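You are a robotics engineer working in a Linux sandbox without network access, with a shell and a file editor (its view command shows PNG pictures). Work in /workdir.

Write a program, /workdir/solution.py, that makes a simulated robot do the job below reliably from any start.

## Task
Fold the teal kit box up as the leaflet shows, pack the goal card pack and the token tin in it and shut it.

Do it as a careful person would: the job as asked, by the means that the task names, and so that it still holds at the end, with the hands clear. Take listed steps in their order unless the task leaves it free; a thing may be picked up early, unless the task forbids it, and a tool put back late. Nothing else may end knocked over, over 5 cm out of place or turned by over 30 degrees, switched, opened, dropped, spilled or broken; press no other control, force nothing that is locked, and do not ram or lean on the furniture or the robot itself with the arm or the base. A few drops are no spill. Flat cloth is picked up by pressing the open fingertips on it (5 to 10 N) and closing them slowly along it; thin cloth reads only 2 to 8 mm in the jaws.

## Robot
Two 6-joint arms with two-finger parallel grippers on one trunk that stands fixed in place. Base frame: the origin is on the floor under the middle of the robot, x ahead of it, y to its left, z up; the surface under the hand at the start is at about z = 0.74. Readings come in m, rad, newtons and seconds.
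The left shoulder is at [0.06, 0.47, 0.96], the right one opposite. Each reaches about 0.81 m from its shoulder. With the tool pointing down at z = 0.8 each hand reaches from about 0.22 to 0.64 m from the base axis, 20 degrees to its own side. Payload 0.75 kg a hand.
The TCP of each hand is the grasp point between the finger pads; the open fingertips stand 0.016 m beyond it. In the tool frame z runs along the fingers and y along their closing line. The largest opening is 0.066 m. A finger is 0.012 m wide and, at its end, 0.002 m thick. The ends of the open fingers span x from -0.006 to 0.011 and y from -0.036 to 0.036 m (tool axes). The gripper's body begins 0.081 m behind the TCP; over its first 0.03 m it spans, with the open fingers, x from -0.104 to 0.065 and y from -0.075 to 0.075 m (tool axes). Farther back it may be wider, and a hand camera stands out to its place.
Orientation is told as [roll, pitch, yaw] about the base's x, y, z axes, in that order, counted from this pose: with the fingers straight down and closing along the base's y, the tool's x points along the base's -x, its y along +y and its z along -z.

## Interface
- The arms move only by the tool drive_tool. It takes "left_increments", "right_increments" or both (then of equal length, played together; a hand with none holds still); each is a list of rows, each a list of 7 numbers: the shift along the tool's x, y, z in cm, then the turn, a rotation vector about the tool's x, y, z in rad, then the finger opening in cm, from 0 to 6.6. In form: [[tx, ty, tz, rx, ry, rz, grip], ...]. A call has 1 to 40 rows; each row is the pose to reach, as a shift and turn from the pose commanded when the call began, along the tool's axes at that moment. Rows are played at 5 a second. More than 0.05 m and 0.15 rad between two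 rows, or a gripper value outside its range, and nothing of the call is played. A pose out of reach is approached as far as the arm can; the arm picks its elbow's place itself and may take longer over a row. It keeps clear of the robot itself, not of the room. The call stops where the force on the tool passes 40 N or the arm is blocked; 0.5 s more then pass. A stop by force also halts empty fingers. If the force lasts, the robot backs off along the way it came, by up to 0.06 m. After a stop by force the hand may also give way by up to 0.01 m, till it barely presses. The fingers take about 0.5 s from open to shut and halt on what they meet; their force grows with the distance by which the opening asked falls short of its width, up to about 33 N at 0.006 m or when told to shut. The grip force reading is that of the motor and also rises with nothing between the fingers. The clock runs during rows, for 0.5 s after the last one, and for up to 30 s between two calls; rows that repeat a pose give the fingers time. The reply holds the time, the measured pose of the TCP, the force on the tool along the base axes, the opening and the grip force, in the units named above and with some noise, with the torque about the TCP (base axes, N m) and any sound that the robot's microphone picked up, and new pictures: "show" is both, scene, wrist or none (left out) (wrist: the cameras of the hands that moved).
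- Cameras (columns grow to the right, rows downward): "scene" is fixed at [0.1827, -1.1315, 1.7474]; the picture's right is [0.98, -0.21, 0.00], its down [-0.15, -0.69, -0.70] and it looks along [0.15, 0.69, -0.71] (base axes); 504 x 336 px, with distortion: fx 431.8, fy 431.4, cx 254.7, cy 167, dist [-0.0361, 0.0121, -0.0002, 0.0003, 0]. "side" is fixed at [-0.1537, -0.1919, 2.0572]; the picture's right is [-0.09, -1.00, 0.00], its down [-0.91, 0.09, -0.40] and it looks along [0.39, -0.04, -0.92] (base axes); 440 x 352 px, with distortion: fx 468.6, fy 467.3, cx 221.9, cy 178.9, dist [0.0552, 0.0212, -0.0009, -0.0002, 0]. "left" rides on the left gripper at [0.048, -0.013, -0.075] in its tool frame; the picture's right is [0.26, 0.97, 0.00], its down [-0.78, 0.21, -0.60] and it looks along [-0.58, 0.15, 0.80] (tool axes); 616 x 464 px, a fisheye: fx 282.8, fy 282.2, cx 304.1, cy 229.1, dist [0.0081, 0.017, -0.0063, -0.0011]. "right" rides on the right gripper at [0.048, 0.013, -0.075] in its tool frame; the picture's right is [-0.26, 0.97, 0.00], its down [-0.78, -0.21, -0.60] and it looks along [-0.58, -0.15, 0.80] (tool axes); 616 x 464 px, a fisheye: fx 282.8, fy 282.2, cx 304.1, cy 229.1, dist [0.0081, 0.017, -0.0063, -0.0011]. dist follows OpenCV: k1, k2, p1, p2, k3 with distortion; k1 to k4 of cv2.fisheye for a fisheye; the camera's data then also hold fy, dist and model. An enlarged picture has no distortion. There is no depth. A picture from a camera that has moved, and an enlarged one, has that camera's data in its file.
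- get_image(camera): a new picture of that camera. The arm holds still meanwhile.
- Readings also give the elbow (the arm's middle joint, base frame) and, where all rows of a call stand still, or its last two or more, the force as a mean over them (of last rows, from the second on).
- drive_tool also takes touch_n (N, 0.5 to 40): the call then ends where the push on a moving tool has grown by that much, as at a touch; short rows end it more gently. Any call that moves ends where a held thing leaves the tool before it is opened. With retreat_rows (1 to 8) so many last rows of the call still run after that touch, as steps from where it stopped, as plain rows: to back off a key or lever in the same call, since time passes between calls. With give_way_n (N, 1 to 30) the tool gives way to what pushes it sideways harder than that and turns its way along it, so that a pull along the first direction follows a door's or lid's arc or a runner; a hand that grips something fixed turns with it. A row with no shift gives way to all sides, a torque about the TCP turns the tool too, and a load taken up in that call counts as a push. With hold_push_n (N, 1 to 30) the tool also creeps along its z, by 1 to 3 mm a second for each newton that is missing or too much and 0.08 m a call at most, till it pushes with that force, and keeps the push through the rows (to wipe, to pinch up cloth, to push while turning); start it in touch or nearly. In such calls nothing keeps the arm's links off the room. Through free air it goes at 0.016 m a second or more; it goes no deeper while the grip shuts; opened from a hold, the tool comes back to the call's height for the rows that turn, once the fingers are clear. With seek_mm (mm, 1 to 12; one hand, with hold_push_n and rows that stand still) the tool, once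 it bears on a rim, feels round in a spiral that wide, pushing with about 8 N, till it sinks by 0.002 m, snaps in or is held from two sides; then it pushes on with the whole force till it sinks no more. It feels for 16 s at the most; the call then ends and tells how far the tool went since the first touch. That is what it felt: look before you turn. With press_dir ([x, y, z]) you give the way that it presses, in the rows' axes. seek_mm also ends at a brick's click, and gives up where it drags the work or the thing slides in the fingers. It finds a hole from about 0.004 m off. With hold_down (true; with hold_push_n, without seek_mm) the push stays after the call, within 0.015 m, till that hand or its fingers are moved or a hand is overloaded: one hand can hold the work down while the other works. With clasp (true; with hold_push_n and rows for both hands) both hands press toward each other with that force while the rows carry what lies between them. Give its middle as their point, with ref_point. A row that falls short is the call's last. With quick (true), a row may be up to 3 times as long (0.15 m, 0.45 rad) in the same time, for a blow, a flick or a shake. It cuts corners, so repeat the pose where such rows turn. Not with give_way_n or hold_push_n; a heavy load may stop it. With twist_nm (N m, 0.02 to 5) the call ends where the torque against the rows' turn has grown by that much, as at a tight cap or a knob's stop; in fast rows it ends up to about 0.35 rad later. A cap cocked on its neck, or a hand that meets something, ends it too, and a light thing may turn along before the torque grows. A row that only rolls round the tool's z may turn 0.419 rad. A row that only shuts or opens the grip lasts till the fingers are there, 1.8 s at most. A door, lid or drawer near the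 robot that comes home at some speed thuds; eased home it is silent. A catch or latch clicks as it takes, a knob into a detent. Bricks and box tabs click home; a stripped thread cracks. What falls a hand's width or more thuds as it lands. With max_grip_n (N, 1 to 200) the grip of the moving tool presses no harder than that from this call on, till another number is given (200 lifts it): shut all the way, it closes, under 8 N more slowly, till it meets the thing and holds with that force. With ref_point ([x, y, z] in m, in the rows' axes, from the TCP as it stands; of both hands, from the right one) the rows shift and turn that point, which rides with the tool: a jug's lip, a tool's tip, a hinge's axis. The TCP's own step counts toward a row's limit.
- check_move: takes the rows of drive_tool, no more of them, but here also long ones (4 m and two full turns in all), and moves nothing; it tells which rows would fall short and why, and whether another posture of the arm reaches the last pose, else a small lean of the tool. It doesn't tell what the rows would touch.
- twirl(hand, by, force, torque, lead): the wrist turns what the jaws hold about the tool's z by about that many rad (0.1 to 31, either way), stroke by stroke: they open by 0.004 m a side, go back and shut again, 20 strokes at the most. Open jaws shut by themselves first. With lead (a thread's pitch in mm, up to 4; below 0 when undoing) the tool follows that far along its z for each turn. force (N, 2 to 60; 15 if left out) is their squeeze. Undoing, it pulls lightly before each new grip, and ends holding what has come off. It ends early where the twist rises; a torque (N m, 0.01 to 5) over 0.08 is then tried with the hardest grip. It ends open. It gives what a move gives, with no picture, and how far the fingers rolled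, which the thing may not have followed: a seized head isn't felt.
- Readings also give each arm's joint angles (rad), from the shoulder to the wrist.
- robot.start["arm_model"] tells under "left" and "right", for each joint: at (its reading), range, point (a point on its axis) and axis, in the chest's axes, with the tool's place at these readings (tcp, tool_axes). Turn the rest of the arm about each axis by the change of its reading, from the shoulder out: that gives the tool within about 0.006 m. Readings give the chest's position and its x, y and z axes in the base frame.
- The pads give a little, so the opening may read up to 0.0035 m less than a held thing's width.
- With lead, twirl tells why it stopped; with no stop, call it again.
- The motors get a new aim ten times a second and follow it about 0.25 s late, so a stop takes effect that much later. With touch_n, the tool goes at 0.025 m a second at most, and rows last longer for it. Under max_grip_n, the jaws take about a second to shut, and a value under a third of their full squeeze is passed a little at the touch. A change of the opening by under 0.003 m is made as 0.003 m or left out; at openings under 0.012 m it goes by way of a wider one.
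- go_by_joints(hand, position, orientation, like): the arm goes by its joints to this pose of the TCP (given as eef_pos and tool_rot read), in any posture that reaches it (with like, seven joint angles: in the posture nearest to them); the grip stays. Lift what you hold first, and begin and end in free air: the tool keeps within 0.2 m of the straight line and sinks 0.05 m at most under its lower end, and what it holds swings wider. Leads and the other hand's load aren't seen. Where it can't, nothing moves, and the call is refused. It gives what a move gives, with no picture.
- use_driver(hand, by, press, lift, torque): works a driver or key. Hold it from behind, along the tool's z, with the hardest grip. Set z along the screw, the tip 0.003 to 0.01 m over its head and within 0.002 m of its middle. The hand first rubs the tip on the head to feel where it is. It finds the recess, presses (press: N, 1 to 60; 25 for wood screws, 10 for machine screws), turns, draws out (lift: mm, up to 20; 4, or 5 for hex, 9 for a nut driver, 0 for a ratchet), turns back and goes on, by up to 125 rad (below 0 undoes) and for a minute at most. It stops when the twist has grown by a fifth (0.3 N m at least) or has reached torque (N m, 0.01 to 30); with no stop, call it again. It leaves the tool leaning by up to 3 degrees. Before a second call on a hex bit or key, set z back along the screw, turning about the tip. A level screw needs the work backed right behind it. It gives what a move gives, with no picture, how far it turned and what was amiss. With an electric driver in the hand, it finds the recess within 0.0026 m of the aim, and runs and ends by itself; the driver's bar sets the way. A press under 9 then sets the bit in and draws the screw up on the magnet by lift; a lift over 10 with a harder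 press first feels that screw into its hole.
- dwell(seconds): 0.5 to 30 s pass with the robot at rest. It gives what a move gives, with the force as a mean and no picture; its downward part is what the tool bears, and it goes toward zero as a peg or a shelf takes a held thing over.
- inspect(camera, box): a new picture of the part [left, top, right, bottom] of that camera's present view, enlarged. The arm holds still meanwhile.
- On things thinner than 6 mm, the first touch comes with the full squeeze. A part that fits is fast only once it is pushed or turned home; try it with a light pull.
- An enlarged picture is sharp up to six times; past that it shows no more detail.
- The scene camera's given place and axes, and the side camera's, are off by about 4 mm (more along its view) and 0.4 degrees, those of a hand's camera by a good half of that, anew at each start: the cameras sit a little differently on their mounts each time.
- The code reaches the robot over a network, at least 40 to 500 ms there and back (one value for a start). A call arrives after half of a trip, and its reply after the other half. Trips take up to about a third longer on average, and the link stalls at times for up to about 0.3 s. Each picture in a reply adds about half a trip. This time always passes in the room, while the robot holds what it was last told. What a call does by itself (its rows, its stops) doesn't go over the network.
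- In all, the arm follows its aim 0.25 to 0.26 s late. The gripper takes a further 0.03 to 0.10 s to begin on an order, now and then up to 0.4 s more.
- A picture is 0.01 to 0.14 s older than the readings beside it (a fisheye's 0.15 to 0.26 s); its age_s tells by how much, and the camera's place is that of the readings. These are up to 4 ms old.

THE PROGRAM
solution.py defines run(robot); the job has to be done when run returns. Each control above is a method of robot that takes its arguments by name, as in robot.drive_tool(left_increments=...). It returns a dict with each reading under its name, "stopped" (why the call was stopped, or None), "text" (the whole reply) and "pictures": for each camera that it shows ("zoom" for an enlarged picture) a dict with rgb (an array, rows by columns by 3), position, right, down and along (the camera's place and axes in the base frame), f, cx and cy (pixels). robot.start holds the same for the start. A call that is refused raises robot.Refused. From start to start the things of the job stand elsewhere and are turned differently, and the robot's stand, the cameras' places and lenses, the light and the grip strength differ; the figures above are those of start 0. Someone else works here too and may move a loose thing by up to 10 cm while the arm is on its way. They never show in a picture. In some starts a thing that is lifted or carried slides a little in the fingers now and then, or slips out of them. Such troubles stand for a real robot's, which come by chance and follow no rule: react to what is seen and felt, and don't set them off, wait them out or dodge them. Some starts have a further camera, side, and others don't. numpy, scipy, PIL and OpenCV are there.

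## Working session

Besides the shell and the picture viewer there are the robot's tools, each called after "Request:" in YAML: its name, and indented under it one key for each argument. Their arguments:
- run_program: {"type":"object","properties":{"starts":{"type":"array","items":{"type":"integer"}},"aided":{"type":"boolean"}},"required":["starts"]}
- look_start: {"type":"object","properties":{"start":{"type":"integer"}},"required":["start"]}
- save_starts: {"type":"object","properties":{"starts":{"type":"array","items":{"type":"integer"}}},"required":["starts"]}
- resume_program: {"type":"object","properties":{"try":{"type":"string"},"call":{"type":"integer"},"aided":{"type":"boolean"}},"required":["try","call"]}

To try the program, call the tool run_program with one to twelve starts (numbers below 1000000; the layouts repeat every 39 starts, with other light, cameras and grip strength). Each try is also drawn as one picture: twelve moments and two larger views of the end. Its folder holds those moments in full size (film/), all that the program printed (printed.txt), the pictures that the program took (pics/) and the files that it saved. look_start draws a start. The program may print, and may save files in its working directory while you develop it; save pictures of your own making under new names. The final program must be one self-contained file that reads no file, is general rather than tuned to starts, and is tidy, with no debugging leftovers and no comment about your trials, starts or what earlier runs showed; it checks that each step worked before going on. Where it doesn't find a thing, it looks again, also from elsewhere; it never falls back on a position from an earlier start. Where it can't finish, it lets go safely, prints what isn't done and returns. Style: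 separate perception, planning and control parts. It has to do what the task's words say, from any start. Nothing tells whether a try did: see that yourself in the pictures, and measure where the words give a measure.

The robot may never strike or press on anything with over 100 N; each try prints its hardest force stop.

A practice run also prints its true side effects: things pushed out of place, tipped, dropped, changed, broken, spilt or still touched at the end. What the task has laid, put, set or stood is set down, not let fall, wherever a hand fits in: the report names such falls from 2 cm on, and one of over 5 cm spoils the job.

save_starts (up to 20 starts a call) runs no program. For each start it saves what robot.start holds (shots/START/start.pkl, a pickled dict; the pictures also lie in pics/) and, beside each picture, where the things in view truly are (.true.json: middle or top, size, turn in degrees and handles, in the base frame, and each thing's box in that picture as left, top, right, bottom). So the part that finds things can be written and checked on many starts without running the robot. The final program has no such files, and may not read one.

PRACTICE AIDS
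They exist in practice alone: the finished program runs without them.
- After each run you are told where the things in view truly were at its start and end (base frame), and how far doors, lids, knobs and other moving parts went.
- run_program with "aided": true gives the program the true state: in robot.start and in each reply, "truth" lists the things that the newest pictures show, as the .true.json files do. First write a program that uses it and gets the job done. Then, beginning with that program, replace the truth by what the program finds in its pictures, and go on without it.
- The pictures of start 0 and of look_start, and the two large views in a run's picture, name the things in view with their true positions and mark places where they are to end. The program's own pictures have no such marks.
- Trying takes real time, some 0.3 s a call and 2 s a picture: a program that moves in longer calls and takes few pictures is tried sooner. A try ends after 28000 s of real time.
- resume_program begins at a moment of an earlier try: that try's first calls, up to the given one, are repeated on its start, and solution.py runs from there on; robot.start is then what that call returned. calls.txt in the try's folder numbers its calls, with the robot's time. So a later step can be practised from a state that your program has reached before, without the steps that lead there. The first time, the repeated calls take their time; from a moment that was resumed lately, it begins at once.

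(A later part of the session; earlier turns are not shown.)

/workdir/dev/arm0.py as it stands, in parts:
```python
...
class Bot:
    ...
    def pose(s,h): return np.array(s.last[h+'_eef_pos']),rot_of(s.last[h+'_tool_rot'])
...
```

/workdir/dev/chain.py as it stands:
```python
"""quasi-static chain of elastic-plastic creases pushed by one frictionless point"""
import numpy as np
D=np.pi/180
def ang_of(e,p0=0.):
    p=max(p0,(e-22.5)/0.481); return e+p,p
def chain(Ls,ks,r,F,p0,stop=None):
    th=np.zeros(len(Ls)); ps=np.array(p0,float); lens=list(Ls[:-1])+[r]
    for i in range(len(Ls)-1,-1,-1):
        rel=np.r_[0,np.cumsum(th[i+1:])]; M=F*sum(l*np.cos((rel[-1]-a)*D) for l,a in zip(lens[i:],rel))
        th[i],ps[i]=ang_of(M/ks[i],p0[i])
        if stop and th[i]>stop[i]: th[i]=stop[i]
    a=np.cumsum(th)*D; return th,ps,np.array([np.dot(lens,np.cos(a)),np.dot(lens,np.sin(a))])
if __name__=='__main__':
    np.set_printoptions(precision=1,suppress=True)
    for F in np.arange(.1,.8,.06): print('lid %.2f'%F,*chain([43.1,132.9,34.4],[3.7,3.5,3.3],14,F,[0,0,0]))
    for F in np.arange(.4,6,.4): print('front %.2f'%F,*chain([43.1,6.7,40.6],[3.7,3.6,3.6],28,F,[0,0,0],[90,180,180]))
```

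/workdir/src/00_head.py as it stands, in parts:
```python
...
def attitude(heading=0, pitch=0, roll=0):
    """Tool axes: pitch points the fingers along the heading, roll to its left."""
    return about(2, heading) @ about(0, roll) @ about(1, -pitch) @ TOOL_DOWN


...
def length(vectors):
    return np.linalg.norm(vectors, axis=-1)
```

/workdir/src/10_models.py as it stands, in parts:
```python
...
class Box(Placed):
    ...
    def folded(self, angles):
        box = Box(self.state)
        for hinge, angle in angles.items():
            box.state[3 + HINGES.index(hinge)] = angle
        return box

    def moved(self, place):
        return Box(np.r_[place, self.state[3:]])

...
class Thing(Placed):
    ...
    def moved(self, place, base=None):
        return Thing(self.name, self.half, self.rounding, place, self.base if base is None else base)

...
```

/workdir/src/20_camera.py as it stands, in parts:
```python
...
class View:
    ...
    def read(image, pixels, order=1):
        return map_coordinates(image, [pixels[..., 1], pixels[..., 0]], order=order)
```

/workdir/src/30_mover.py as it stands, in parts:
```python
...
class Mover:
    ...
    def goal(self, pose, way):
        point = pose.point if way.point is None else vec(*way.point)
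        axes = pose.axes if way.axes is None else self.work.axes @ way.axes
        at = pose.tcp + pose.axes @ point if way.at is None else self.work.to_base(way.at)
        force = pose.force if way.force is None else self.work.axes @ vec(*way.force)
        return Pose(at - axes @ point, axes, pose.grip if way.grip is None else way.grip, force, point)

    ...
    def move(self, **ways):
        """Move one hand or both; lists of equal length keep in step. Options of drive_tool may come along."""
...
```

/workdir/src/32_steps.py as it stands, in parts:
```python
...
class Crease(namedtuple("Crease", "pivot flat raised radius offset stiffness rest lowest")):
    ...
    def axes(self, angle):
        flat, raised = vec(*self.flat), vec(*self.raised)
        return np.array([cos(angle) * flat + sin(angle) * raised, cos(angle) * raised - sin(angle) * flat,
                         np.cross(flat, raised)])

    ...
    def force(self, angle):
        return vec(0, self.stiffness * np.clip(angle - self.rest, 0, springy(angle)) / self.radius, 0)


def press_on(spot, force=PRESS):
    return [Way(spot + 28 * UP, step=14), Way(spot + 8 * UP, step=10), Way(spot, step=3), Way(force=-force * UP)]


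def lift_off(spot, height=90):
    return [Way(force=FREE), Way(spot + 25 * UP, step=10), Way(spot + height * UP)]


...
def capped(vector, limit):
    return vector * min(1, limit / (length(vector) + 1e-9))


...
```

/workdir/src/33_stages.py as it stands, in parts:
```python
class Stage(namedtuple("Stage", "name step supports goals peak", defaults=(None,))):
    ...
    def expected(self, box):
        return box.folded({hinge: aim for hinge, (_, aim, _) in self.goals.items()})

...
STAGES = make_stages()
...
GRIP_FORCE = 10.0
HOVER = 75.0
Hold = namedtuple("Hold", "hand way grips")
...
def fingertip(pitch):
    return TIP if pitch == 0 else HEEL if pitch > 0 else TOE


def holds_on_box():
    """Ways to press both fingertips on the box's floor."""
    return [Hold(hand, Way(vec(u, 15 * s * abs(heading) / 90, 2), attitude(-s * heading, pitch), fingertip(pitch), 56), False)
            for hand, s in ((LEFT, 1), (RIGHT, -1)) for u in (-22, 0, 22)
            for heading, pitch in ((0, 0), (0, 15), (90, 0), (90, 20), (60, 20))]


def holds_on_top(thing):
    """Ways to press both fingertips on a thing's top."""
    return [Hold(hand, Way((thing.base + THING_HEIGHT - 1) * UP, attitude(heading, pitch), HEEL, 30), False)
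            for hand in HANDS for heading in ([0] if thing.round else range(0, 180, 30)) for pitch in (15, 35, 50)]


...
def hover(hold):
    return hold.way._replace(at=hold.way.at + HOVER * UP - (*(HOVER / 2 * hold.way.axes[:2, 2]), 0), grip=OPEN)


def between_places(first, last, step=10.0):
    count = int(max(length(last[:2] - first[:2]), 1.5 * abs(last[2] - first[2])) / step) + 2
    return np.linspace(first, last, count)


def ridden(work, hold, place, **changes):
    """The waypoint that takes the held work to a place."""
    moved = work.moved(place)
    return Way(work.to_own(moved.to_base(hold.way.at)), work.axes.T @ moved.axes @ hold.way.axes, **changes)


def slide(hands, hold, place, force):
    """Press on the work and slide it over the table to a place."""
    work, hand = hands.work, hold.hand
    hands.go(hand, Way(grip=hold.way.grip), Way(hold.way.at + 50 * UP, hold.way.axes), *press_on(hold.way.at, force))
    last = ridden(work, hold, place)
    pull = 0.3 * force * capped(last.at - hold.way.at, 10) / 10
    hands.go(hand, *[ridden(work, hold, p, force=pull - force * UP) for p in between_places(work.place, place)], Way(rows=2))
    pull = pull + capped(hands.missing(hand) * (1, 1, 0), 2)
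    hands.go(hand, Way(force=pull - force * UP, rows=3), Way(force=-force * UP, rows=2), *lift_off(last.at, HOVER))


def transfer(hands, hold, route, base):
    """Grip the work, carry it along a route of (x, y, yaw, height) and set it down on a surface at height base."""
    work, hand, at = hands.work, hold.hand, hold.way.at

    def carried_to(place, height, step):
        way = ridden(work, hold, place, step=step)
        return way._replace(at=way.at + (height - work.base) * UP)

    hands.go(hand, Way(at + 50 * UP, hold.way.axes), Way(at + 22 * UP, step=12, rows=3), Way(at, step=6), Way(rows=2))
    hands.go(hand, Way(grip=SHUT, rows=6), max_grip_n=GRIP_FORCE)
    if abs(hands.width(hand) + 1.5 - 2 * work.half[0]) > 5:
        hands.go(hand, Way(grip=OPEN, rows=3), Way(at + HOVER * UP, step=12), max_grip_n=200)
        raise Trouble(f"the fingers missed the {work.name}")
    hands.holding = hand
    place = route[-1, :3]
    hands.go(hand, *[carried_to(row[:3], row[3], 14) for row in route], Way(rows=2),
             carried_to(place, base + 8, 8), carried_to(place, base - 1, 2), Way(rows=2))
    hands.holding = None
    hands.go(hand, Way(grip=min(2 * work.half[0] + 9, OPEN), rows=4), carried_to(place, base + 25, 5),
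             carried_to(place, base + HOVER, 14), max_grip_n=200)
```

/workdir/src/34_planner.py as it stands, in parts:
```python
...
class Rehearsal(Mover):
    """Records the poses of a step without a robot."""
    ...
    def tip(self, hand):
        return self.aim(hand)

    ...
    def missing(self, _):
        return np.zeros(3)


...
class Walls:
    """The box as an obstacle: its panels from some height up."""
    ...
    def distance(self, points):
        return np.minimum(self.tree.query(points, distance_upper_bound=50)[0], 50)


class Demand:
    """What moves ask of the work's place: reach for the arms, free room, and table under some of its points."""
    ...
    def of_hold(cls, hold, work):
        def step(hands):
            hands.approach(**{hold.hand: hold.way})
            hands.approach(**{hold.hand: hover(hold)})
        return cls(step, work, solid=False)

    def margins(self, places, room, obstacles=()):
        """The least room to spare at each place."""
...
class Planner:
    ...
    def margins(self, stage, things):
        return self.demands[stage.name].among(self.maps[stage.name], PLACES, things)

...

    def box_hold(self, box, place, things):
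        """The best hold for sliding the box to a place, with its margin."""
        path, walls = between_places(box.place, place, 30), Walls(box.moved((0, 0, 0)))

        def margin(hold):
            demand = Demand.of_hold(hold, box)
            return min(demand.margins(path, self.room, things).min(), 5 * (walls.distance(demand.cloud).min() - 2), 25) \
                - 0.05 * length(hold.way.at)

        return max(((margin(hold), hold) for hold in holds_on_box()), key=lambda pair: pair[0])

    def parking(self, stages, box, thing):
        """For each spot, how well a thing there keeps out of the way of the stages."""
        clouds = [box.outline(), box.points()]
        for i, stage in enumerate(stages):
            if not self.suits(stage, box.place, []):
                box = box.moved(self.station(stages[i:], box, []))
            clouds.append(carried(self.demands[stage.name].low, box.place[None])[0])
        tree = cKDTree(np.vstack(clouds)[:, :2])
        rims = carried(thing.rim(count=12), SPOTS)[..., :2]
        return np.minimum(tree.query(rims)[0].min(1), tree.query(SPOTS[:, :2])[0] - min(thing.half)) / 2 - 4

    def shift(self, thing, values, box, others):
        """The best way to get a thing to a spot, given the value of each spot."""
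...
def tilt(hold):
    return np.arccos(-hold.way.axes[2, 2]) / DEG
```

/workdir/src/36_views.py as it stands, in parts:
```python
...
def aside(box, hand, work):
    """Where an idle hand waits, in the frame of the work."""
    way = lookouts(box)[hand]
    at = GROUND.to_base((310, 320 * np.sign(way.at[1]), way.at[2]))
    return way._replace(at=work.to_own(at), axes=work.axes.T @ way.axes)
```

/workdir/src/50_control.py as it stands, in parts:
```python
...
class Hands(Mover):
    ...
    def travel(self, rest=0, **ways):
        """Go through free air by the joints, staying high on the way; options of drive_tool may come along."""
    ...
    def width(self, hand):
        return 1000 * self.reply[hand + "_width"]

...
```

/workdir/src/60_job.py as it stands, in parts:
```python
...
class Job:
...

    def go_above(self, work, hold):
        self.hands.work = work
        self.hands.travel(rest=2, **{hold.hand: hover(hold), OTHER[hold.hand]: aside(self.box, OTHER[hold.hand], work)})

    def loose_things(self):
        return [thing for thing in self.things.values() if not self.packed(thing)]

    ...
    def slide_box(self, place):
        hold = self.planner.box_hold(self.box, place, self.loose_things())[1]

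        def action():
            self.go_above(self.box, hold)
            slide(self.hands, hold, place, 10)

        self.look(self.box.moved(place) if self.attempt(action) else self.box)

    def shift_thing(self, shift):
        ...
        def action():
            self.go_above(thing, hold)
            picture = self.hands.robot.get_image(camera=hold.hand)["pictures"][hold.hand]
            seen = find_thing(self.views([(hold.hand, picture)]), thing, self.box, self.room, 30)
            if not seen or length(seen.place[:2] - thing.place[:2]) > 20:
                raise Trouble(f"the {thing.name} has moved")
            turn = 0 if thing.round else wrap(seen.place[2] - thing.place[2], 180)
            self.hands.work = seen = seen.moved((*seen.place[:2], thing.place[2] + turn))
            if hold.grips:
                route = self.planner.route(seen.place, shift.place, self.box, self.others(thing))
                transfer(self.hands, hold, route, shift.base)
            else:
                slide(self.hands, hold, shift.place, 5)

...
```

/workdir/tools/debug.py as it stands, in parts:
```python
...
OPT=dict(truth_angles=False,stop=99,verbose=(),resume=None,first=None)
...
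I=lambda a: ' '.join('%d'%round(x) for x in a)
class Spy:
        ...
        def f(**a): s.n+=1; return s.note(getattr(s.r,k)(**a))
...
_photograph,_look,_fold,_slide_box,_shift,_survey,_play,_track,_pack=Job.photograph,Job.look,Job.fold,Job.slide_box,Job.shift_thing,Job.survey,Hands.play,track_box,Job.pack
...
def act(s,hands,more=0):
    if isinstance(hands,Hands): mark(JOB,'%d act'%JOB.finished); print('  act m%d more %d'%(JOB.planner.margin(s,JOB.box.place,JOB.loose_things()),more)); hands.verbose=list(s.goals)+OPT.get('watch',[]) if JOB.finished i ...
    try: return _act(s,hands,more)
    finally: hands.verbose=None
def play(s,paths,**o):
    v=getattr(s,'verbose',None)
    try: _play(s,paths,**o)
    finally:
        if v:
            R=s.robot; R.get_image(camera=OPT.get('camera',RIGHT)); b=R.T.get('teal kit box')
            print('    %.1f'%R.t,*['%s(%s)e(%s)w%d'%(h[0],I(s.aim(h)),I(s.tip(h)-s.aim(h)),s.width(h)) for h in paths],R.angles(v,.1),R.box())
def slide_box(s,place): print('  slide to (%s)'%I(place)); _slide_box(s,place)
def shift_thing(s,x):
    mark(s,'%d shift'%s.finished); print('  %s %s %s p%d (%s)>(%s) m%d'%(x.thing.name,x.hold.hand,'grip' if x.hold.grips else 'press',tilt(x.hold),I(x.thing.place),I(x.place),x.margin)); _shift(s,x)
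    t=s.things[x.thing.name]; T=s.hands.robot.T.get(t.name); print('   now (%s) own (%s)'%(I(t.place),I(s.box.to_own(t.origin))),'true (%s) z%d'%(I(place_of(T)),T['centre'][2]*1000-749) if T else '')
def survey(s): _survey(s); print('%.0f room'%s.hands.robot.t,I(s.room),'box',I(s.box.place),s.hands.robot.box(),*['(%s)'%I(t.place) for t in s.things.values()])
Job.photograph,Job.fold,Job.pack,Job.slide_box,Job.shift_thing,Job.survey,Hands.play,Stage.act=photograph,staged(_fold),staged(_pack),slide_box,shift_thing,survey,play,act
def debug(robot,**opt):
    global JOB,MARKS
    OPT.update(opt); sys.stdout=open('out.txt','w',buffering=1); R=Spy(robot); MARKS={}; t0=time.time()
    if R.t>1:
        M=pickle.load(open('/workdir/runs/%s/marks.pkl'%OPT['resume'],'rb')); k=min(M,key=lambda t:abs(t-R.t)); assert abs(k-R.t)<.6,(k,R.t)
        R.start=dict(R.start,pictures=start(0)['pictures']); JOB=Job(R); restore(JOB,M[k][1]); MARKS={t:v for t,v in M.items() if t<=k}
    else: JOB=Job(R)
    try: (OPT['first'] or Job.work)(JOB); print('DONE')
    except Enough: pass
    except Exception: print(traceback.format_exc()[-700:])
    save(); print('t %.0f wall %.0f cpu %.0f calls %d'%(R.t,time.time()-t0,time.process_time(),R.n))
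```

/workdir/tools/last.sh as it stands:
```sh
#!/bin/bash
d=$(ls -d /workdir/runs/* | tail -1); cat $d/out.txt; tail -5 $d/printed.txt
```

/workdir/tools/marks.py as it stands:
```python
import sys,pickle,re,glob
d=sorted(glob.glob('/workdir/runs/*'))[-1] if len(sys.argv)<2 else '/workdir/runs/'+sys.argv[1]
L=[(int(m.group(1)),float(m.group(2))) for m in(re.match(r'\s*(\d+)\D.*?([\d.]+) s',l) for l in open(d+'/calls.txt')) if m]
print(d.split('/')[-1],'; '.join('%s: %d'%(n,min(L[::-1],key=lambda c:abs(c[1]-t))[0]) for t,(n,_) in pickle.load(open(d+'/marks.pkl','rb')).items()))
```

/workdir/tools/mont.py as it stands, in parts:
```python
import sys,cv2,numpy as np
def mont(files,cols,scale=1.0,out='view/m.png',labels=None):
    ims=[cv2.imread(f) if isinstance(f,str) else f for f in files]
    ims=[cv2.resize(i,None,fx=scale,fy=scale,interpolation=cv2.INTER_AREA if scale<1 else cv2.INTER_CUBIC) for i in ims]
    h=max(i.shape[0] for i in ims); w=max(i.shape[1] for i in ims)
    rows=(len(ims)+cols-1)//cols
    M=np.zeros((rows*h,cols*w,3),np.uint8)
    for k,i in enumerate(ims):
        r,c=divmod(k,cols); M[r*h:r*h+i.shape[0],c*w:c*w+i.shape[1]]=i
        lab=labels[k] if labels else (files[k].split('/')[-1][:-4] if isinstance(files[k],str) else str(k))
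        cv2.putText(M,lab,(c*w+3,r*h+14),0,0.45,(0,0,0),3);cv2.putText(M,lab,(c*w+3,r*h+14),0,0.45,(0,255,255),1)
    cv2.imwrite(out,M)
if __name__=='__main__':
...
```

Request:
run_program:
  starts: [0]
  aided: true

```text
start 0: the program ran to its end; ended at 234 s after 72 calls; force stops 0; side effects: none; picture: runs/048_start0/film.png
truly, at the start (base frame, m): teal kit box middle [0.326, -0.105, 0.741], turned -3.0 degrees; goal card pack middle [0.554, -0.119, 0.749], turned -78.0 degrees; teal kit box inside top [0.326, -0.103, 0.743], turned -3.0 degrees; token tin middle [0.527, 0.025, 0.749], turned -111.0 degrees; teal kit box inner wall middle [0.319, -0.247, 0.741], turned to 0.0 degrees (shut 90.0, open 0.0); teal kit box wall top middle [0.32, -0.223, 0.741], turned to -0.0 degrees (shut 90.0, open 0.0); teal kit box front wall middle [0.321, -0.198, 0.741], turned to -0.0 degrees (shut 90.0, open 0.0); teal kit box right front ear middle [0.426, -0.206, 0.741], turned to -0.0 degrees (shut 90.0, open 0.0); teal kit box lid middle [0.336, 0.076, 0.741], turned to 0.0 degrees (shut 90.0, open 0.0); teal kit box back wall middle [0.331, -0.012, 0.741], turned to -0.0 degrees (shut 90.0, open 0.0); teal kit box left front ear middle [0.216, -0.194, 0.741], turned to -0.0 degrees (shut 90.0, open 0.0); teal kit box right lid wing middle [0.432, 0.074, 0.741], turned to 0.0 degrees (shut 90.0, open 0.0); box leaflet middle [0.529, -0.475, 0.873], turned -90.0 degrees; teal kit box right back ear middle [0.436, -0.018, 0.741], turned to 0.0 degrees (shut 90.0, open 0.0); teal kit box lid flap middle [0.34, 0.159, 0.741], turned to 0.0 degrees (shut 90.0, open 0.0); teal kit box left lid wing middle [0.241, 0.084, 0.741], turned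 to 0.0 degrees (shut 90.0, open 0.0)
truly, at the end (base frame, m): teal kit box middle [0.324, 0.038, 0.742], turned -9.0 degrees; goal card pack middle [0.554, -0.119, 0.749], turned -78.0 degrees; teal kit box inside top [0.324, 0.04, 0.743], turned -9.0 degrees; token tin middle [0.527, 0.025, 0.749], turned -111.0 degrees; teal kit box lid flap middle [0.362, 0.283, 0.81], turned to 1.4 degrees (shut 90.0, open 0.0); teal kit box lid middle [0.351, 0.21, 0.772], turned to 27.2 degrees (shut 90.0, open 0.0); teal kit box right lid wing middle [0.446, 0.197, 0.773], turned to 0.0 degrees (shut 90.0, open 0.0); teal kit box left lid wing middle [0.257, 0.227, 0.773], turned to 0.0 degrees (shut 90.0, open 0.0); teal kit box back wall middle [0.338, 0.13, 0.741], turned to -0.0 degrees (shut 90.0, open 0.0); teal kit box front wall middle [0.309, -0.054, 0.742], turned to 0.0 degrees (shut 90.0, open 0.0); teal kit box wall top middle [0.305, -0.079, 0.742], turned to 0.0 degrees (shut 90.0, open 0.0); teal kit box right front ear middle [0.413, -0.073, 0.742], turned to 0.0 degrees (shut 90.0, open 0.0); teal kit box inner wall middle [0.301, -0.103, 0.742], turned to -0.0 degrees (shut 90.0, open 0.0); teal kit box right back ear middle [0.442, 0.113, 0.742], turned to 0.0 degrees (shut 90.0, open 0.0); teal kit box right side middle [0.428, 0.022, 0.742], turned to 0.0 degrees (shut 90.0, open 0.0); teal kit box left back ear middle [0.234, 0.146, 0.742], turned to 0.0 degrees (shut 90.0, open 0.0)
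truly, parts that move: teal kit box inner wall turns from 90 (shut) to 0 (open) degrees: 0 at the start, 0 to 0 on the way, -0 at the end; teal kit box wall top turns from 90 (shut) to 0 (open) degrees: -0 at the start, -0 to -0 on the way, 0 at the end; teal kit box front wall turns from 90 (shut) to 0 (open) degrees: -0 at the start, -0 to -0 on the way, 0 at the end; teal kit box right front ear turns from 90 (shut) to 0 (open) degrees: -0 at the start, -0 to -0 on the way, 0 at the end; teal kit box lid turns from 90 (shut) to 0 (open) degrees: 0 at the start, 0 to 29.5 on the way, 27.2 at the end; teal kit box back wall turns from 90 (shut) to 0 (open) degrees: -0 at the start, -0 to -0 on the way, -0 at the end; teal kit box left front ear turns from 90 (shut) to 0 (open) degrees: -0 at the start, -0 to -0 on the way, 0 at the end; teal kit box right lid wing turns from 90 (shut) to 0 (open) degrees: 0 at the start, 0 to 0 on the way, 0 at the end
```

```bash
cd /workdir; tools/last.sh; python3 tools/marks.py
```

```text
32 room 642 228 432 -268 box 322 -105 -3 (326 -105 -3 z0 t0) (550 -120 -78) (524 24 0)
0 crease the lid
  slide to (348 52 -6)
  64 see (343 34 -6) moved (-5 -18 0) true(347 35 -6 z1 t0) n956
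  act m17 more 0
  92 see (343 34 -6) moved (0 1 0) true(346 35 -6 z1 t0) lid=29/29 n892
1 raise the far side
  slide to (320 38 -24)
  109 see (325 34 -7) moved (5 -4 17) true(328 35 -7 z1 t0) n896
  slide to (320 38 -24)
  127 see (324 35 -7) moved (4 -3 17) true(327 35 -7 z1 t0) n889
  slide to (320 38 -24)
  145 see (321 36 -8) moved (1 -2 16) true(324 37 -8 z1 t0) n890
  slide to (320 38 -24)
  163 see (321 37 -8) moved (1 -1 16) true(325 37 -8 z1 t0) n889
  slide to (320 38 -24)
  181 see (323 36 -8) moved (3 -2 16) true(326 37 -8 z1 t0) n887
  slide to (320 38 -24)
  199 see (324 35 -8) moved (4 -3 16) true(327 36 -8 z1 t0) n890
  slide to (320 38 -24)
  217 see (319 38 -9) moved (-1 0 15) true(323 38 -9 z1 t0) n873
  slide to (320 38 -24)
  234 see (320 37 -9) moved (0 -1 15) true(324 38 -9 z1 t0) n871
Traceback (most recent call last):
  File "<string>", line 73, in debug
  File "/workdir/src/60_job.py", line 174, in work
    (self.fold if stages[0].goals else self.pack)(stages)
    ~~~~~~~~~~~~~~~~~~~~~~~~~~~~~~~~~~~~~~~~~~~~~^^^^^^^^
  File "<string>", line 46, in g
  File "/workdir/src/60_job.py", line 143, in fold
    self.make_room(stages)
    ~~~~~~~~~~~~~~^^^^^^^^
  File "/workdir/src/60_job.py", line 138, in make_room
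    raise Trouble(f"there is no room to {stages[0].name}")
<run_path>.Trouble: there is no room to raise the far side

t 234 wall 229 cpu 25 calls 72
048_start0 0 crease the lid: 11; 0 act: 17; 1 raise the far side: 24
```

```bash
cd /workdir; sed -n 1,30p dev/steps.py; sed -n 147,155p dev/steps.py
```

```text
from arm2 import *
H=(9,0,16); UP=(3,0,16)
def rel(b,c,yaw):
    return b.Rb.T@(np.array([*c,0.74])-b.c)*1000,b.Rb.T@Rz(yaw*D)
import chain
def drag(b,c,yaw,F=8,pl=(0,35),pr=(0,-110)):
    b.pic('scene'); b.setbox(); P={L:np.array([*pl,2.]),Rt:np.array([*pr,2.])}; A={L:att(-90,25),Rt:att(90,30)}
    b.move(**{h:[W(P[h]+[0,0,80],A[h],H,0,w=0.12),W(P[h]+[0,0,7],v=12),W(P[h],v=3),W(F=(0,0,-F))] for h in P})
    t,Q=rel(b,c,yaw); d=logr(Q); ways={h:[] for h in P}; n=int(max(np.linalg.norm(t+Q@P[h]-P[h]) for h in P)/8)+1
    for h in P:
        e=t+Q@P[h]-P[h]; f=e/(np.linalg.norm(e)+1e-9)*F*0.3
        ways[h]=[W(t*i/n+rv(d*i/n)@P[h],rv(d*i/n)@A[h],F=f+[0,0,-F]) for i in range(1,n+1)]
    b.move(**ways); b.move(**{h:[W(F=(0,0,0)),W(t+Q@P[h]+[0,0,80],v=15)] for h in P})
    if DRY: b.T['teal kit box'].update(centre=[*c,.741],yaw=yaw); b.r.start['truth'][0].update(b.T['teal kit box'])
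    b.setbox(); print('box now',b.c*1000,b.T['teal kit box']['yaw'])
def el(th): return th if th<22.5 else 22.5+0.325*(th-22.5)
def precrease(b,top=72):
    S=lambda t: b.st(t,(L,Rt),'back wall','lid','lid flap'); b.setbox(); P=(3,33,16); u=30; hold=np.array([-55,98,2.])
    arc=lambda t:(u,114.7+147*np.cos(t*D),147*np.sin(t*D)-3)
    b.move(left=[W((u,200,110),att(0,0,-20),P,66,w=0.12),W((u,305,60),att(0,0,-55),w=0.1),W((u,300,-14),v=8),W((u,262,-14),v=8)],
           right=[W(hold+[0,-60,80],att(90,42),H,0,w=0.12),W(hold+[0,0,30]),W(hold+[0,0,8],v=12),W(hold,v=3),W(F=(0,0,-14))]); S('under')
    b.go(L,*[W(arc(t),v=10) for t in np.linspace(0,top,13)]); S('top'); b.pic('scene'); S('top')
    b.go(L,*[W(arc(t),v=14) for t in np.linspace(top,25,7)],W((u,305,70),v=12),W((u,305,150),att(0,0,-20))); S('free')
    b.angles={'lid':33}
    b.go(Rt,W(F=(0,0,0)),W(hold+[0,0,30],v=12),W((0,-60,100),att(0,0,30),g=66,w=0.12)); b.pic('scene'); S('done')
def rock(b,u=0):
    arc=lambda t:(u,114.7+40*np.cos(t*D),2+40*np.sin(t*D))
    return [W((u,140,110),att(-90,5),UP,0,w=0.12),W(arc(50),v=15),*[W(arc(t),v=5) for t in(35,20,7)],W(F=(0,0,-2))],[W(F=(0,0,0)),*[W(arc(t),v=5) for t in(25,45)],W((u,140,70),v=15)]
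OTHER={L:Rt,Rt:L}; PRESS=15
def swing(b,h,P,e0,e1,r,rho,k,angles,S,back,zmin=0):
def carry(b,c,yaw):
    b.setbox(); P=np.array([0,-68,22.]); b.angles.update(rock=0,lid=24)
    b.go(Rt,W(P+[0,0,70],att(0),(3,0,16),40,w=0.13),W(P,v=12),W(g=0,n=5),max_grip_n=20); b.st('pinch %.1f'%(b.last['right_width']*1000),(Rt,))
    t,Q=rel(b,c,yaw)
    b.go(Rt,W(t+Q@P,Q@att(0),v=10,w=0.05),W(),W(g=40,n=4),W(t+Q@P+[0,0,70],v=12),max_grip_n=200)
    if DRY: b.T['teal kit box'].update(centre=[*c,.741],yaw=yaw); b.r.start['truth'][0].update(b.T['teal kit box'])
    b.pic('right'); b.setbox(); print('box now',b.c*1000,b.T['teal kit box']['yaw'])
LH=np.array([0,172,2.]); LA=att(0,0,20); LN=('lid','back wall','left lid wing','right lid wing','lid flap')
def liddown(b,u):
```

```bash
cd /workdir; python3 - <<'E'
p='src/33_stages.py'; s=open(p).read()
a=s.index("def holds_on_box():"); b=s.index("def holds_on_top")
s=s[:a]+'''def holds_on_box(box):
    """Ways to take the box: one hand pinches its locked front wall, or both press on what lies flat."""
    def pressing(hand, v, heading, pitch, roll=0):
        return Hold(hand, Way(vec(0, v, 2), attitude(heading, pitch, roll), fingertip(pitch), SHUT), False)

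    if box["front wall"] > 75 and box["wall top"] > 55:
        return [[Hold(hand, Way(vec(0, -68, 24), attitude(0, pitch), TIP, 36), True)]
                for hand in HANDS for pitch in (-15, 0, 15)]
    if box["front wall"] > 20:
        return [[pressing(LEFT, 95, -90, 25), pressing(RIGHT, -35, 0, 0, 8)]]
    return [[pressing(LEFT, v, -90, left), pressing(RIGHT, -92, 90, right)]
            for v, left, right in ((92, 22, 22), (92, 22, 35), (35, 35, 35))]


'''+s[b:]
a=s.index("def slide(hands"); b=s.index("def transfer")
s=s[:a]+'''def slide(hands, holds, place, force):
    """Pinch the work, or press on it with a force, and slide it over the table to a place."""
    work, pinched = hands.work, holds[0].grips
    weight = 0 if pinched else force
    holds = {hold.hand: hold for hold in holds}
    ends = {hand: ridden(work, hold, place).at for hand, hold in holds.items()}
    pushes = {hand: weight * (capped(ends[hand] - hold.way.at, 10) / 30 - UP) for hand, hold in holds.items()}
    hands.move(**{hand: [Way(grip=hold.way.grip), Way(hold.way.at + 50 * UP, hold.way.axes), *press_on(hold.way.at, weight)]
                  for hand, hold in holds.items()})
    if pinched:
        hands.move(**{hand: [Way(grip=SHUT, rows=5)] for hand in holds}, max_grip_n=2 * GRIP_FORCE)
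    hands.move(**{hand: [ridden(work, hold, p, force=pushes[hand]) for p in between_places(work.place, place)] + [Way()]
                  for hand, hold in holds.items()})
    for _ in range(2):
        if max(length((hands.tip(hand) - ends[hand])[:2]) for hand in holds) > 3:
            pushes = {hand: pushes[hand] + capped(hands.missing(hand) * (1, 1, 0), 3) for hand in holds}
            hands.move(**{hand: [Way(force=pushes[hand], rows=2)] for hand in holds})
    hands.move(**{hand: [Way(force=-weight * UP, grip=hold.way.grip, rows=4), *lift_off(ends[hand], HOVER)]
                  for hand, hold in holds.items()}, max_grip_n=200)


'''+s[b:]
open(p,'w').write(s)
p='src/34_planner.py'; s=open(p).read()
a=s.index("    def box_hold("); b=s.index("    def parking")
s=s[:a]+'''    def box_holds(self, box, place, things):
        """The best holds for sliding the box to a place."""
        path, walls = between_places(box.place, place, 30), Walls(box.moved((0, 0, 0)))

        def margin(hold):
            demand = Demand.of_hold(hold, box)
            from_walls = 25 if hold.grips else 5 * (walls.distance(demand.cloud).min() - 2)
            return min(demand.margins(path, self.room, things).min(), from_walls, 25) - 0.1 * tilt(hold)

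        return max(holds_on_box(box), key=lambda holds: min(map(margin, holds)))

'''+s[b:]
open(p,'w').write(s)
p='src/60_job.py'; s=open(p).read()
s=s.replace('''    def go_above(self, work, hold):
        self.hands.work = work
        self.hands.travel(rest=2, **{hold.hand: hover(hold), OTHER[hold.hand]: aside(self.box, OTHER[hold.hand], work)})
''','''    def go_above(self, work, holds):
        self.hands.work = work
        ways = {hand: aside(self.box, hand, work) for hand in HANDS}
        self.hands.travel(rest=2, **{**ways, **{hold.hand: hover(hold) for hold in holds}})
''')
s=s.replace('''        hold = self.planner.box_hold(self.box, place, self.loose_things())[1]
''','''        holds = self.planner.box_holds(self.box, place, self.loose_things())
''').replace('''            self.go_above(self.box, hold)
            slide(self.hands, hold, place, 10)''','''            self.go_above(self.box, holds)
            slide(self.hands, holds, place, 8)''').replace("self.go_above(thing, hold)","self.go_above(thing, [hold])").replace("slide(self.hands, hold, shift.place, 5)","slide(self.hands, [hold], shift.place, 5)")
open(p,'w').write(s)
E
cat > /tmp/c.py <<'E'
exec(open('/workdir/tools/lib.py').read())
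sys.path.insert(0,'/workdir/dev'); import model
box=Box(); H=lambda p:np.vstack(list(model.hand(p.grip).values()))@p.axes.T+p.tcp
for i,box in enumerate([Box(),*[box:=s.expected(box) for s in STAGES[:13]]]+[Box().folded({'lid':25,'front wall':45,'wall top':20,'inner wall':60})]):
    W=Walls(box).tree; out=[]
    for holds in holds_on_box(box)[:3]:
        R=Rehearsal(box); X=[H(R.goal(R.pose[h.hand],h.way)) for h in holds]
        out.append((round(min(99,W.query(np.vstack(X))[0].min())),round(cKDTree(X[0]).query(X[-1])[0].min())))
    print(i,out)
E
python3 /tmp/c.py
```

```text
0 [(99, 48), (99, 84), (99, 62)]
1 [(29, 48), (29, 84), (29, 62)]
2 [(29, 48), (29, 84), (29, 62)]
3 [(29, 48), (29, 84), (29, 62)]
4 [(28, 48), (28, 84), (19, 62)]
5 [(28, 48), (28, 84), (19, 62)]
6 [(21, 48), (25, 84), (19, 62)]
7 [(21, 48), (25, 84), (19, 62)]
8 [(20, 48), (6, 84), (6, 62)]
9 [(15, 0), (15, 0), (15, 0)]
10 [(15, 0), (15, 0), (15, 0)]
11 [(15, 0), (15, 0), (15, 0)]
12 [(15, 0), (15, 0), (15, 0)]
13 [(15, 0), (15, 0), (15, 0)]
14 [(12, 32)]
```

Request:
run_program:
  starts: [0]
  aided: true

```text
start 0: the program ran to its end; ended at 592 s after 253 calls; force stops 1, the hardest at 40 N; side effects: none; picture: runs/049_start0/film.png
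truly, at the start (base frame, m): teal kit box middle [0.326, -0.105, 0.741], turned -3.0 degrees; goal card pack middle [0.554, -0.119, 0.749], turned -78.0 degrees; teal kit box inside top [0.326, -0.103, 0.743], turned -3.0 degrees; token tin middle [0.527, 0.025, 0.749], turned -111.0 degrees; teal kit box inner wall middle [0.319, -0.247, 0.741], turned to 0.0 degrees (shut 90.0, open 0.0); teal kit box wall top middle [0.32, -0.223, 0.741], turned to -0.0 degrees (shut 90.0, open 0.0); teal kit box front wall middle [0.321, -0.198, 0.741], turned to -0.0 degrees (shut 90.0, open 0.0); teal kit box right front ear middle [0.426, -0.206, 0.741], turned to -0.0 degrees (shut 90.0, open 0.0); teal kit box lid middle [0.336, 0.076, 0.741], turned to 0.0 degrees (shut 90.0, open 0.0); teal kit box back wall middle [0.331, -0.012, 0.741], turned to -0.0 degrees (shut 90.0, open 0.0); teal kit box left front ear middle [0.216, -0.194, 0.741], turned to -0.0 degrees (shut 90.0, open 0.0); teal kit box right lid wing middle [0.432, 0.074, 0.741], turned to 0.0 degrees (shut 90.0, open 0.0); box leaflet middle [0.529, -0.475, 0.873], turned -90.0 degrees; teal kit box right back ear middle [0.436, -0.018, 0.741], turned to 0.0 degrees (shut 90.0, open 0.0); teal kit box lid flap middle [0.34, 0.159, 0.741], turned to 0.0 degrees (shut 90.0, open 0.0); teal kit box left lid wing middle [0.241, 0.084, 0.741], turned to 0.0 degrees (shut 90.0, open 0.0)
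truly, at the end (base frame, m): teal kit box middle [0.411, 0.006, 0.742], turned -14.0 degrees; goal card pack middle [0.554, -0.119, 0.749], turned -78.0 degrees; teal kit box inside top [0.411, 0.007, 0.743], turned -14.0 degrees; token tin middle [0.538, 0.023, 0.749], turned -106.0 degrees; teal kit box left front ear middle [0.302, -0.065, 0.763], turned to -2.5 degrees (shut 90.0, open 0.0); teal kit box left lid wing middle [0.362, 0.202, 0.77], turned to 0.1 degrees (shut 90.0, open 0.0); teal kit box front wall middle [0.388, -0.085, 0.741], turned to 0.0 degrees (shut 90.0, open 0.0); teal kit box left back ear middle [0.359, 0.111, 0.764], turned to 28.4 degrees (shut 90.0, open 0.0); teal kit box wall top middle [0.382, -0.109, 0.742], turned to 0.6 degrees (shut 90.0, open 0.0); teal kit box inner wall middle [0.376, -0.133, 0.742], turned to 0.9 degrees (shut 90.0, open 0.0); teal kit box lid middle [0.454, 0.176, 0.769], turned to 24.3 degrees (shut 90.0, open 0.0); teal kit box right front ear middle [0.476, -0.109, 0.762], turned to -4.6 degrees (shut 90.0, open 0.0); teal kit box left side middle [0.326, 0.027, 0.763], turned to 81.3 degrees (shut 90.0, open 0.0); teal kit box lid flap middle [0.473, 0.249, 0.804], turned to 1.3 degrees (shut 90.0, open 0.0); teal kit box back wall middle [0.434, 0.096, 0.742], turned to -0.0 degrees (shut 90.0, open 0.0); teal kit box right side middle [0.497, -0.016, 0.763], turned to 76.9 degrees (shut 90.0, open 0.0)
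truly, parts that move: teal kit box inner wall turns from 90 (shut) to 0 (open) degrees: 0 at the start, 0 to 1.7 on the way, 0.9 at the end; teal kit box wall top turns from 90 (shut) to 0 (open) degrees: -0 at the start, -0.1 to 0.7 on the way, 0.6 at the end; teal kit box front wall turns from 90 (shut) to 0 (open) degrees: -0 at the start, -3.2 to 2.9 on the way, 0 at the end; teal kit box right front ear turns from 90 (shut) to 0 (open) degrees: -0 at the start, -17.9 to 24.3 on the way, -4.6 at the end; teal kit box lid turns from 90 (shut) to 0 (open) degrees: 0 at the start, 0 to 29.4 on the way, 24.3 at the end; teal kit box back wall turns from 90 (shut) to 0 (open) degrees: -0 at the start, -13.2 to 0.8 on the way, -0 at the end; teal kit box left front ear turns from 90 (shut) to 0 (open) degrees: -0 at the start, -15.7 to 24.5 on the way, -2.5 at the end; teal kit box right lid wing turns from 90 (shut) to 0 (open) degrees: 0 at the start, 0 to 0.1 on the way, 0.1 at the end
```

```bash
cd /workdir; tools/last.sh; python3 tools/marks.py
```

```text
32 room 642 228 432 -268 box 322 -106 -3 (326 -105 -3 z0 t0) (550 -120 -78) (524 24 0)
0 crease the lid
  slide to (348 52 -6)
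  67 see (351 32 -5) moved (3 -20 1) true(355 33 -5 z1 t0) n952
  act m12 more 0
  94 see (351 32 -5) moved (0 0 0) true(355 33 -5 z1 t0) lid=29/29 n880
1 raise the far side
  slide to (320 38 -24)
  116 see (344 32 -9) moved (24 -6 15) true(347 33 -9 z1 t0) n849
  slide to (320 38 -24)
  137 see (339 31 -13) moved (19 -7 11) true(343 32 -12 z1 t0) n860
  slide to (320 38 -24)
  160 see (336 31 -15) moved (16 -7 9) true(339 32 -15 z1 t0) n853
  slide to (320 38 -24)
  182 see (332 33 -18) moved (12 -5 6) true(335 34 -17 z1 t0) n859
  act m10 more 0
  224 see (335 31 -17) moved (4 -1 1) true(339 32 -17 z1 t0) Fs=58/58 n818
  act m4 more 20
  262 see (348 20 -14) moved (13 -11 3) true(351 22 -14 z1 t0) Fs=66/66 n862
  slide to (320 24 -24)
  284 see (332 19 -17) moved (12 -5 7) true(336 20 -17 z1 t0) n837
  act m8 more 40
  322 see (332 19 -17) moved (0 0 0) true(336 20 -17 z1 t0) Fs=84/84 n840
2 raise the near side
  slide to (376 52 18)
  345 see (370 50 4) moved (-6 -2 -14) true(373 52 4 z1 t0) n826
  slide to (376 52 18)
  367 see (375 53 12) moved (-1 1 -6) true(379 54 12 z1 t0) n789
  slide to (376 52 18)
  387 see (377 53 15) moved (1 1 -3) true(381 55 15 z1 t0) n796
  slide to (376 52 18)
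  406 see (377 53 16) moved (1 1 -2) true(381 55 16 z1 t0) n809
  act m0 more 0
  449 see (379 56 16) moved (1 2 1) true(382 58 17 z1 t0) Ns=119/81 Nbe=0/-8 n643
3 turn in the far back ear
  act m9 more 0
    453.8 l(110 103 106)e(-1 1 1)w0 r(0 -92 92)e(0 -2 -1)w66 Fbe=-8 (382 58 17 z1 t0)
    457.1 l(110 103 16)e(-1 2 0)w0 r(0 -92 2)e(0 -3 -2)w65 Fbe=-8 (382 58 17 z1 t0)
    459.5 l(81 104 19)e(1 0 0)w0 r(0 -92 2)e(0 -3 -2)w65 Fbe=16 (382 57 17 z1 t0)
    460.8 l(73 102 20)e(2 1 0)w0 r(0 -92 2)e(0 -3 -2)w65 Fbe=24 (381 57 17 z1 t1)
    462.0 l(65 97 20)e(5 3 1)w0 r(0 -92 2)e(0 -3 -2)w65 Fbe=31 (381 57 17 z2 t1)
    463.3 l(58 91 21)e(5 1 3)w0 r(0 -92 2)e(0 -3 -2)w65 Fbe=51 (381 57 17 z3 t2)
    464.5 l(53 83 21)e(9 5 2)w0 r(0 -92 2)e(0 -3 -2)w65 Fbe=61 (381 57 17 z1 t1)
    465.8 l(51 75 22)e(0 -3 1)w0 r(0 -92 2)e(0 -3 -2)w65 Fbe=94 (381 56 17 z1 t0)
    467.0 l(50 66 22)e(1 0 -1)w0 r(0 -92 2)e(0 -3 -2)w65 Fbe=112 (381 56 17 z1 t0)
    468.3 l(52 57 22)e(-3 0 -1)w0 r(0 -92 2)e(0 -3 -2)w65 Fbe=126 (381 56 17 z1 t0)
    469.5 l(56 49 21)e(0 -2 1)w0 r(0 -92 2)e(0 -3 -2)w65 Fbe=138 (381 56 17 z1 t0)
    470.8 l(62 42 21)e(1 -1 2)w0 r(0 -92 2)e(0 -3 -2)w65 Fbe=150 (381 56 17 z1 t0)
    472.0 l(69 36 20)e(1 1 0)w0 r(0 -92 2)e(0 -3 -2)w65 Fbe=164 (381 56 17 z1 t0)
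    472.8 l(69 36 20)e(1 1 0)w0 r(0 -92 2)e(0 -3 -2)w65 Fbe=165 (381 56 17 z1 t0)
    476.1 l(56 88 21)e(0 0 1)w0 r(0 -92 2)e(0 -3 -2)w65 Fbe=88 (381 56 17 z1 t0)
    479.0 l(61 97 111)e(1 0 1)w0 r(0 -92 92)e(3 0 1)w66 Fbe=88 (381 57 17 z1 t0)
  486 see (377 55 17) moved (-1 -1 0) true(381 57 17 z1 t0) Fbe=88/88 n744
4 turn in the near back ear
  slide to (376 52 -18)
  508 see (397 46 0) moved (21 -6 18) true(401 47 0 z1 t0) n771
  act m10 more 0
  542 see (418 35 -6) moved (20 -11 -6) true(422 37 -6 z1 t0) Nbe=104/8 n735
  slide to (376 38 -18)
  565 see (383 38 -13) moved (7 0 5) true(387 40 -13 z1 t0) n703
  act m33 more 0
Trying again: stopped in row 2 (left hand): the force on the tool passed its limit at 40 N (the readings are from after the stop); the commanded pose is now the measured one
and: [Pose(*self.arms[hand].calibration.tool(joints), *goals[hand][2:])
    ~~~~~~~~~^^^^^^^^^^^^^^^^^^^^^^^^^^^^^^^^^^^^^^^^^^^^^^^^^^^^^^^^^^^^^^^^^^^^^^^^^^
                      for joints in np.transpose([np.interp(marks, covered, joint) for joint in arch.T])]
                      ^^^^^^^^^^^^^^^^^^^^^^^^^^^^^^^^^^^^^^^^^^^^^^^^^^^^^^^^^^^^^^^^^^^^^^^^^^^^^^^^^^^
               for hand, arch in arches.items()}, **options)
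               ^^^^^^^^^^^^^^^^^^^^^^^^^^^^^^^^^^^^^^^^^^^^^
  File "<string>", line 55, in play
  File "/workdir/src/50_control.py", line 120, in play
    raise Stopped(str(refusal)) from refusal
<run_path>.Stopped: row 1 steps farther than a row can; nothing moved

t 592 wall 588 cpu 33 calls 253
049_start0 0 crease the lid: 11; 0 act: 19; 1 raise the far side: 26; 1 act: 56; 1 act: 76; 1 act: 102; 2 raise the near side: 120; 2 act: 148; 3 act: 168; 4 turn in the near back ear: 202; 4 act: 210; 4 act: 236
```

```bash
cd /workdir; python3 - <<'E'
p='tools/debug.py'; s=open(p).read()
s=s.replace("def slide_box(s,place): print('  slide to (%s)'%I(place)); _slide_box(s,place)","""def slide_box(s,place): print('  slide to (%s)'%I(place)); _slide_box(s,place)
def loud(f,key):
    def g(hands,*a,**k):
        hands.verbose=['lid'] if key in OPT['verbose'] and isinstance(hands,Hands) else None
        try: return f(hands,*a,**k)
        finally: hands.verbose=None
    return g
slide,transfer=loud(slide,'slide'),loud(transfer,'transfer')""")
s=s.replace("except Exception: print(traceback.format_exc()[-700:])","except Exception as e: print('EXC',repr(e)[:300],[(f.name,f.lineno) for f in traceback.extract_tb(e.__traceback__)][1:])")
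s=s.replace("w%d'%(h[0],I(s.aim(h)),I(s.tip(h)-s.aim(h)),s.width(h))","f(%s)w%d'%(h[0],I(s.aim(h)),I(s.tip(h)-s.aim(h)),I(s.pose[h].force@s.work.axes),s.width(h))")
open(p,'w').write(s)
E
cat > solution.py <<'E'
exec(open('/workdir/tools/debug.py').read())
def first(J):
    J.slide_box(vec(320,38,-24)); J.slide_box(vec(320,38,-24)); J.hands.work=J.box; STAGES[1].act(J.hands)
def run(robot): debug(robot, truth_angles=True, verbose=(1,'slide'), resume='049_start0', first=first)
E
```

```text
(no output)
```

Request:
resume_program:
  try: "049_start0"
  call: 26
  aided: true

```text
start 0: the program ran to its end; ended at 177 s after 58 calls; force stops 0; side effects: none; picture: runs/050_start0/film.png
truly, at the start (base frame, m): teal kit box middle [0.326, -0.105, 0.741], turned -3.0 degrees; goal card pack middle [0.554, -0.119, 0.749], turned -78.0 degrees; teal kit box inside top [0.326, -0.103, 0.743], turned -3.0 degrees; token tin middle [0.527, 0.025, 0.749], turned -111.0 degrees; teal kit box inner wall middle [0.319, -0.247, 0.741], turned to 0.0 degrees (shut 90.0, open 0.0); teal kit box wall top middle [0.32, -0.223, 0.741], turned to -0.0 degrees (shut 90.0, open 0.0); teal kit box front wall middle [0.321, -0.198, 0.741], turned to -0.0 degrees (shut 90.0, open 0.0); teal kit box right front ear middle [0.426, -0.206, 0.741], turned to -0.0 degrees (shut 90.0, open 0.0); teal kit box lid middle [0.336, 0.076, 0.741], turned to 0.0 degrees (shut 90.0, open 0.0); teal kit box back wall middle [0.331, -0.012, 0.741], turned to -0.0 degrees (shut 90.0, open 0.0); teal kit box left front ear middle [0.216, -0.194, 0.741], turned to -0.0 degrees (shut 90.0, open 0.0); teal kit box right lid wing middle [0.432, 0.074, 0.741], turned to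 0.0 degrees (shut 90.0, open 0.0); box leaflet middle [0.529, -0.475, 0.873], turned -90.0 degrees; teal kit box right back ear middle [0.436, -0.018, 0.741], turned to 0.0 degrees (shut 90.0, open 0.0); teal kit box lid flap middle [0.34, 0.159, 0.741], turned to 0.0 degrees (shut 90.0, open 0.0); teal kit box left lid wing middle [0.241, 0.084, 0.741], turned to 0.0 degrees (shut 90.0, open 0.0)
truly, at the end (base frame, m): teal kit box middle [0.34, 0.035, 0.742], turned -14.0 degrees; goal card pack middle [0.554, -0.119, 0.749], turned -78.0 degrees; teal kit box inside top [0.341, 0.036, 0.743], turned -14.0 degrees; token tin middle [0.527, 0.025, 0.749], turned -111.0 degrees; teal kit box right side middle [0.426, 0.014, 0.763], turned to 78.5 degrees (shut 90.0, open 0.0); teal kit box left side middle [0.238, 0.059, 0.742], turned to 1.2 degrees (shut 90.0, open 0.0); teal kit box right front ear middle [0.406, -0.079, 0.762], turned to -3.5 degrees (shut 90.0, open 0.0); teal kit box back wall middle [0.362, 0.125, 0.741], turned to -0.0 degrees (shut 90.0, open 0.0); teal kit box front wall middle [0.319, -0.056, 0.742], turned to 0.5 degrees (shut 90.0, open 0.0); teal kit box left back ear middle [0.26, 0.149, 0.743], turned to 1.4 degrees (shut 90.0, open 0.0); teal kit box wall top middle [0.313, -0.08, 0.742], turned to 0.5 degrees (shut 90.0, open 0.0); teal kit box left front ear middle [0.216, -0.033, 0.742], turned to 0.0 degrees (shut 90.0, open 0.0); teal kit box right back ear middle [0.45, 0.103, 0.762], turned to -6.2 degrees (shut 90.0, open 0.0); teal kit box inner wall middle [0.307, -0.104, 0.743], turned to 1.1 degrees (shut 90.0, open 0.0); teal kit box lid middle [0.382, 0.206, 0.766], turned to 22.0 degrees (shut 90.0, open 0.0);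 teal kit box left lid wing middle [0.289, 0.231, 0.767], turned to 0.1 degrees (shut 90.0, open 0.0)
truly, parts that move: teal kit box inner wall turns from 90 (shut) to 0 (open) degrees: 0 at the start, 0 to 1.2 on the way, 1.1 at the end; teal kit box wall top turns from 90 (shut) to 0 (open) degrees: -0 at the start, -0.1 to 0.5 on the way, 0.5 at the end; teal kit box front wall turns from 90 (shut) to 0 (open) degrees: -0 at the start, -1.8 to 0.5 on the way, 0.5 at the end; teal kit box right front ear turns from 90 (shut) to 0 (open) degrees: -0 at the start, -19.3 to 24.3 on the way, -3.5 at the end; teal kit box lid turns from 90 (shut) to 0 (open) degrees: 0 at the start, 0 to 29.4 on the way, 22 at the end; teal kit box back wall turns from 90 (shut) to 0 (open) degrees: -0 at the start, -1.6 to 0.5 on the way, -0 at the end; teal kit box left front ear turns from 90 (shut) to 0 (open) degrees: -0 at the start, -0 to -0 on the way, 0 at the end; teal kit box right lid wing turns from 90 (shut) to 0 (open) degrees: 0 at the start, 0 to 0.1 on the way, 0.1 at the end
```

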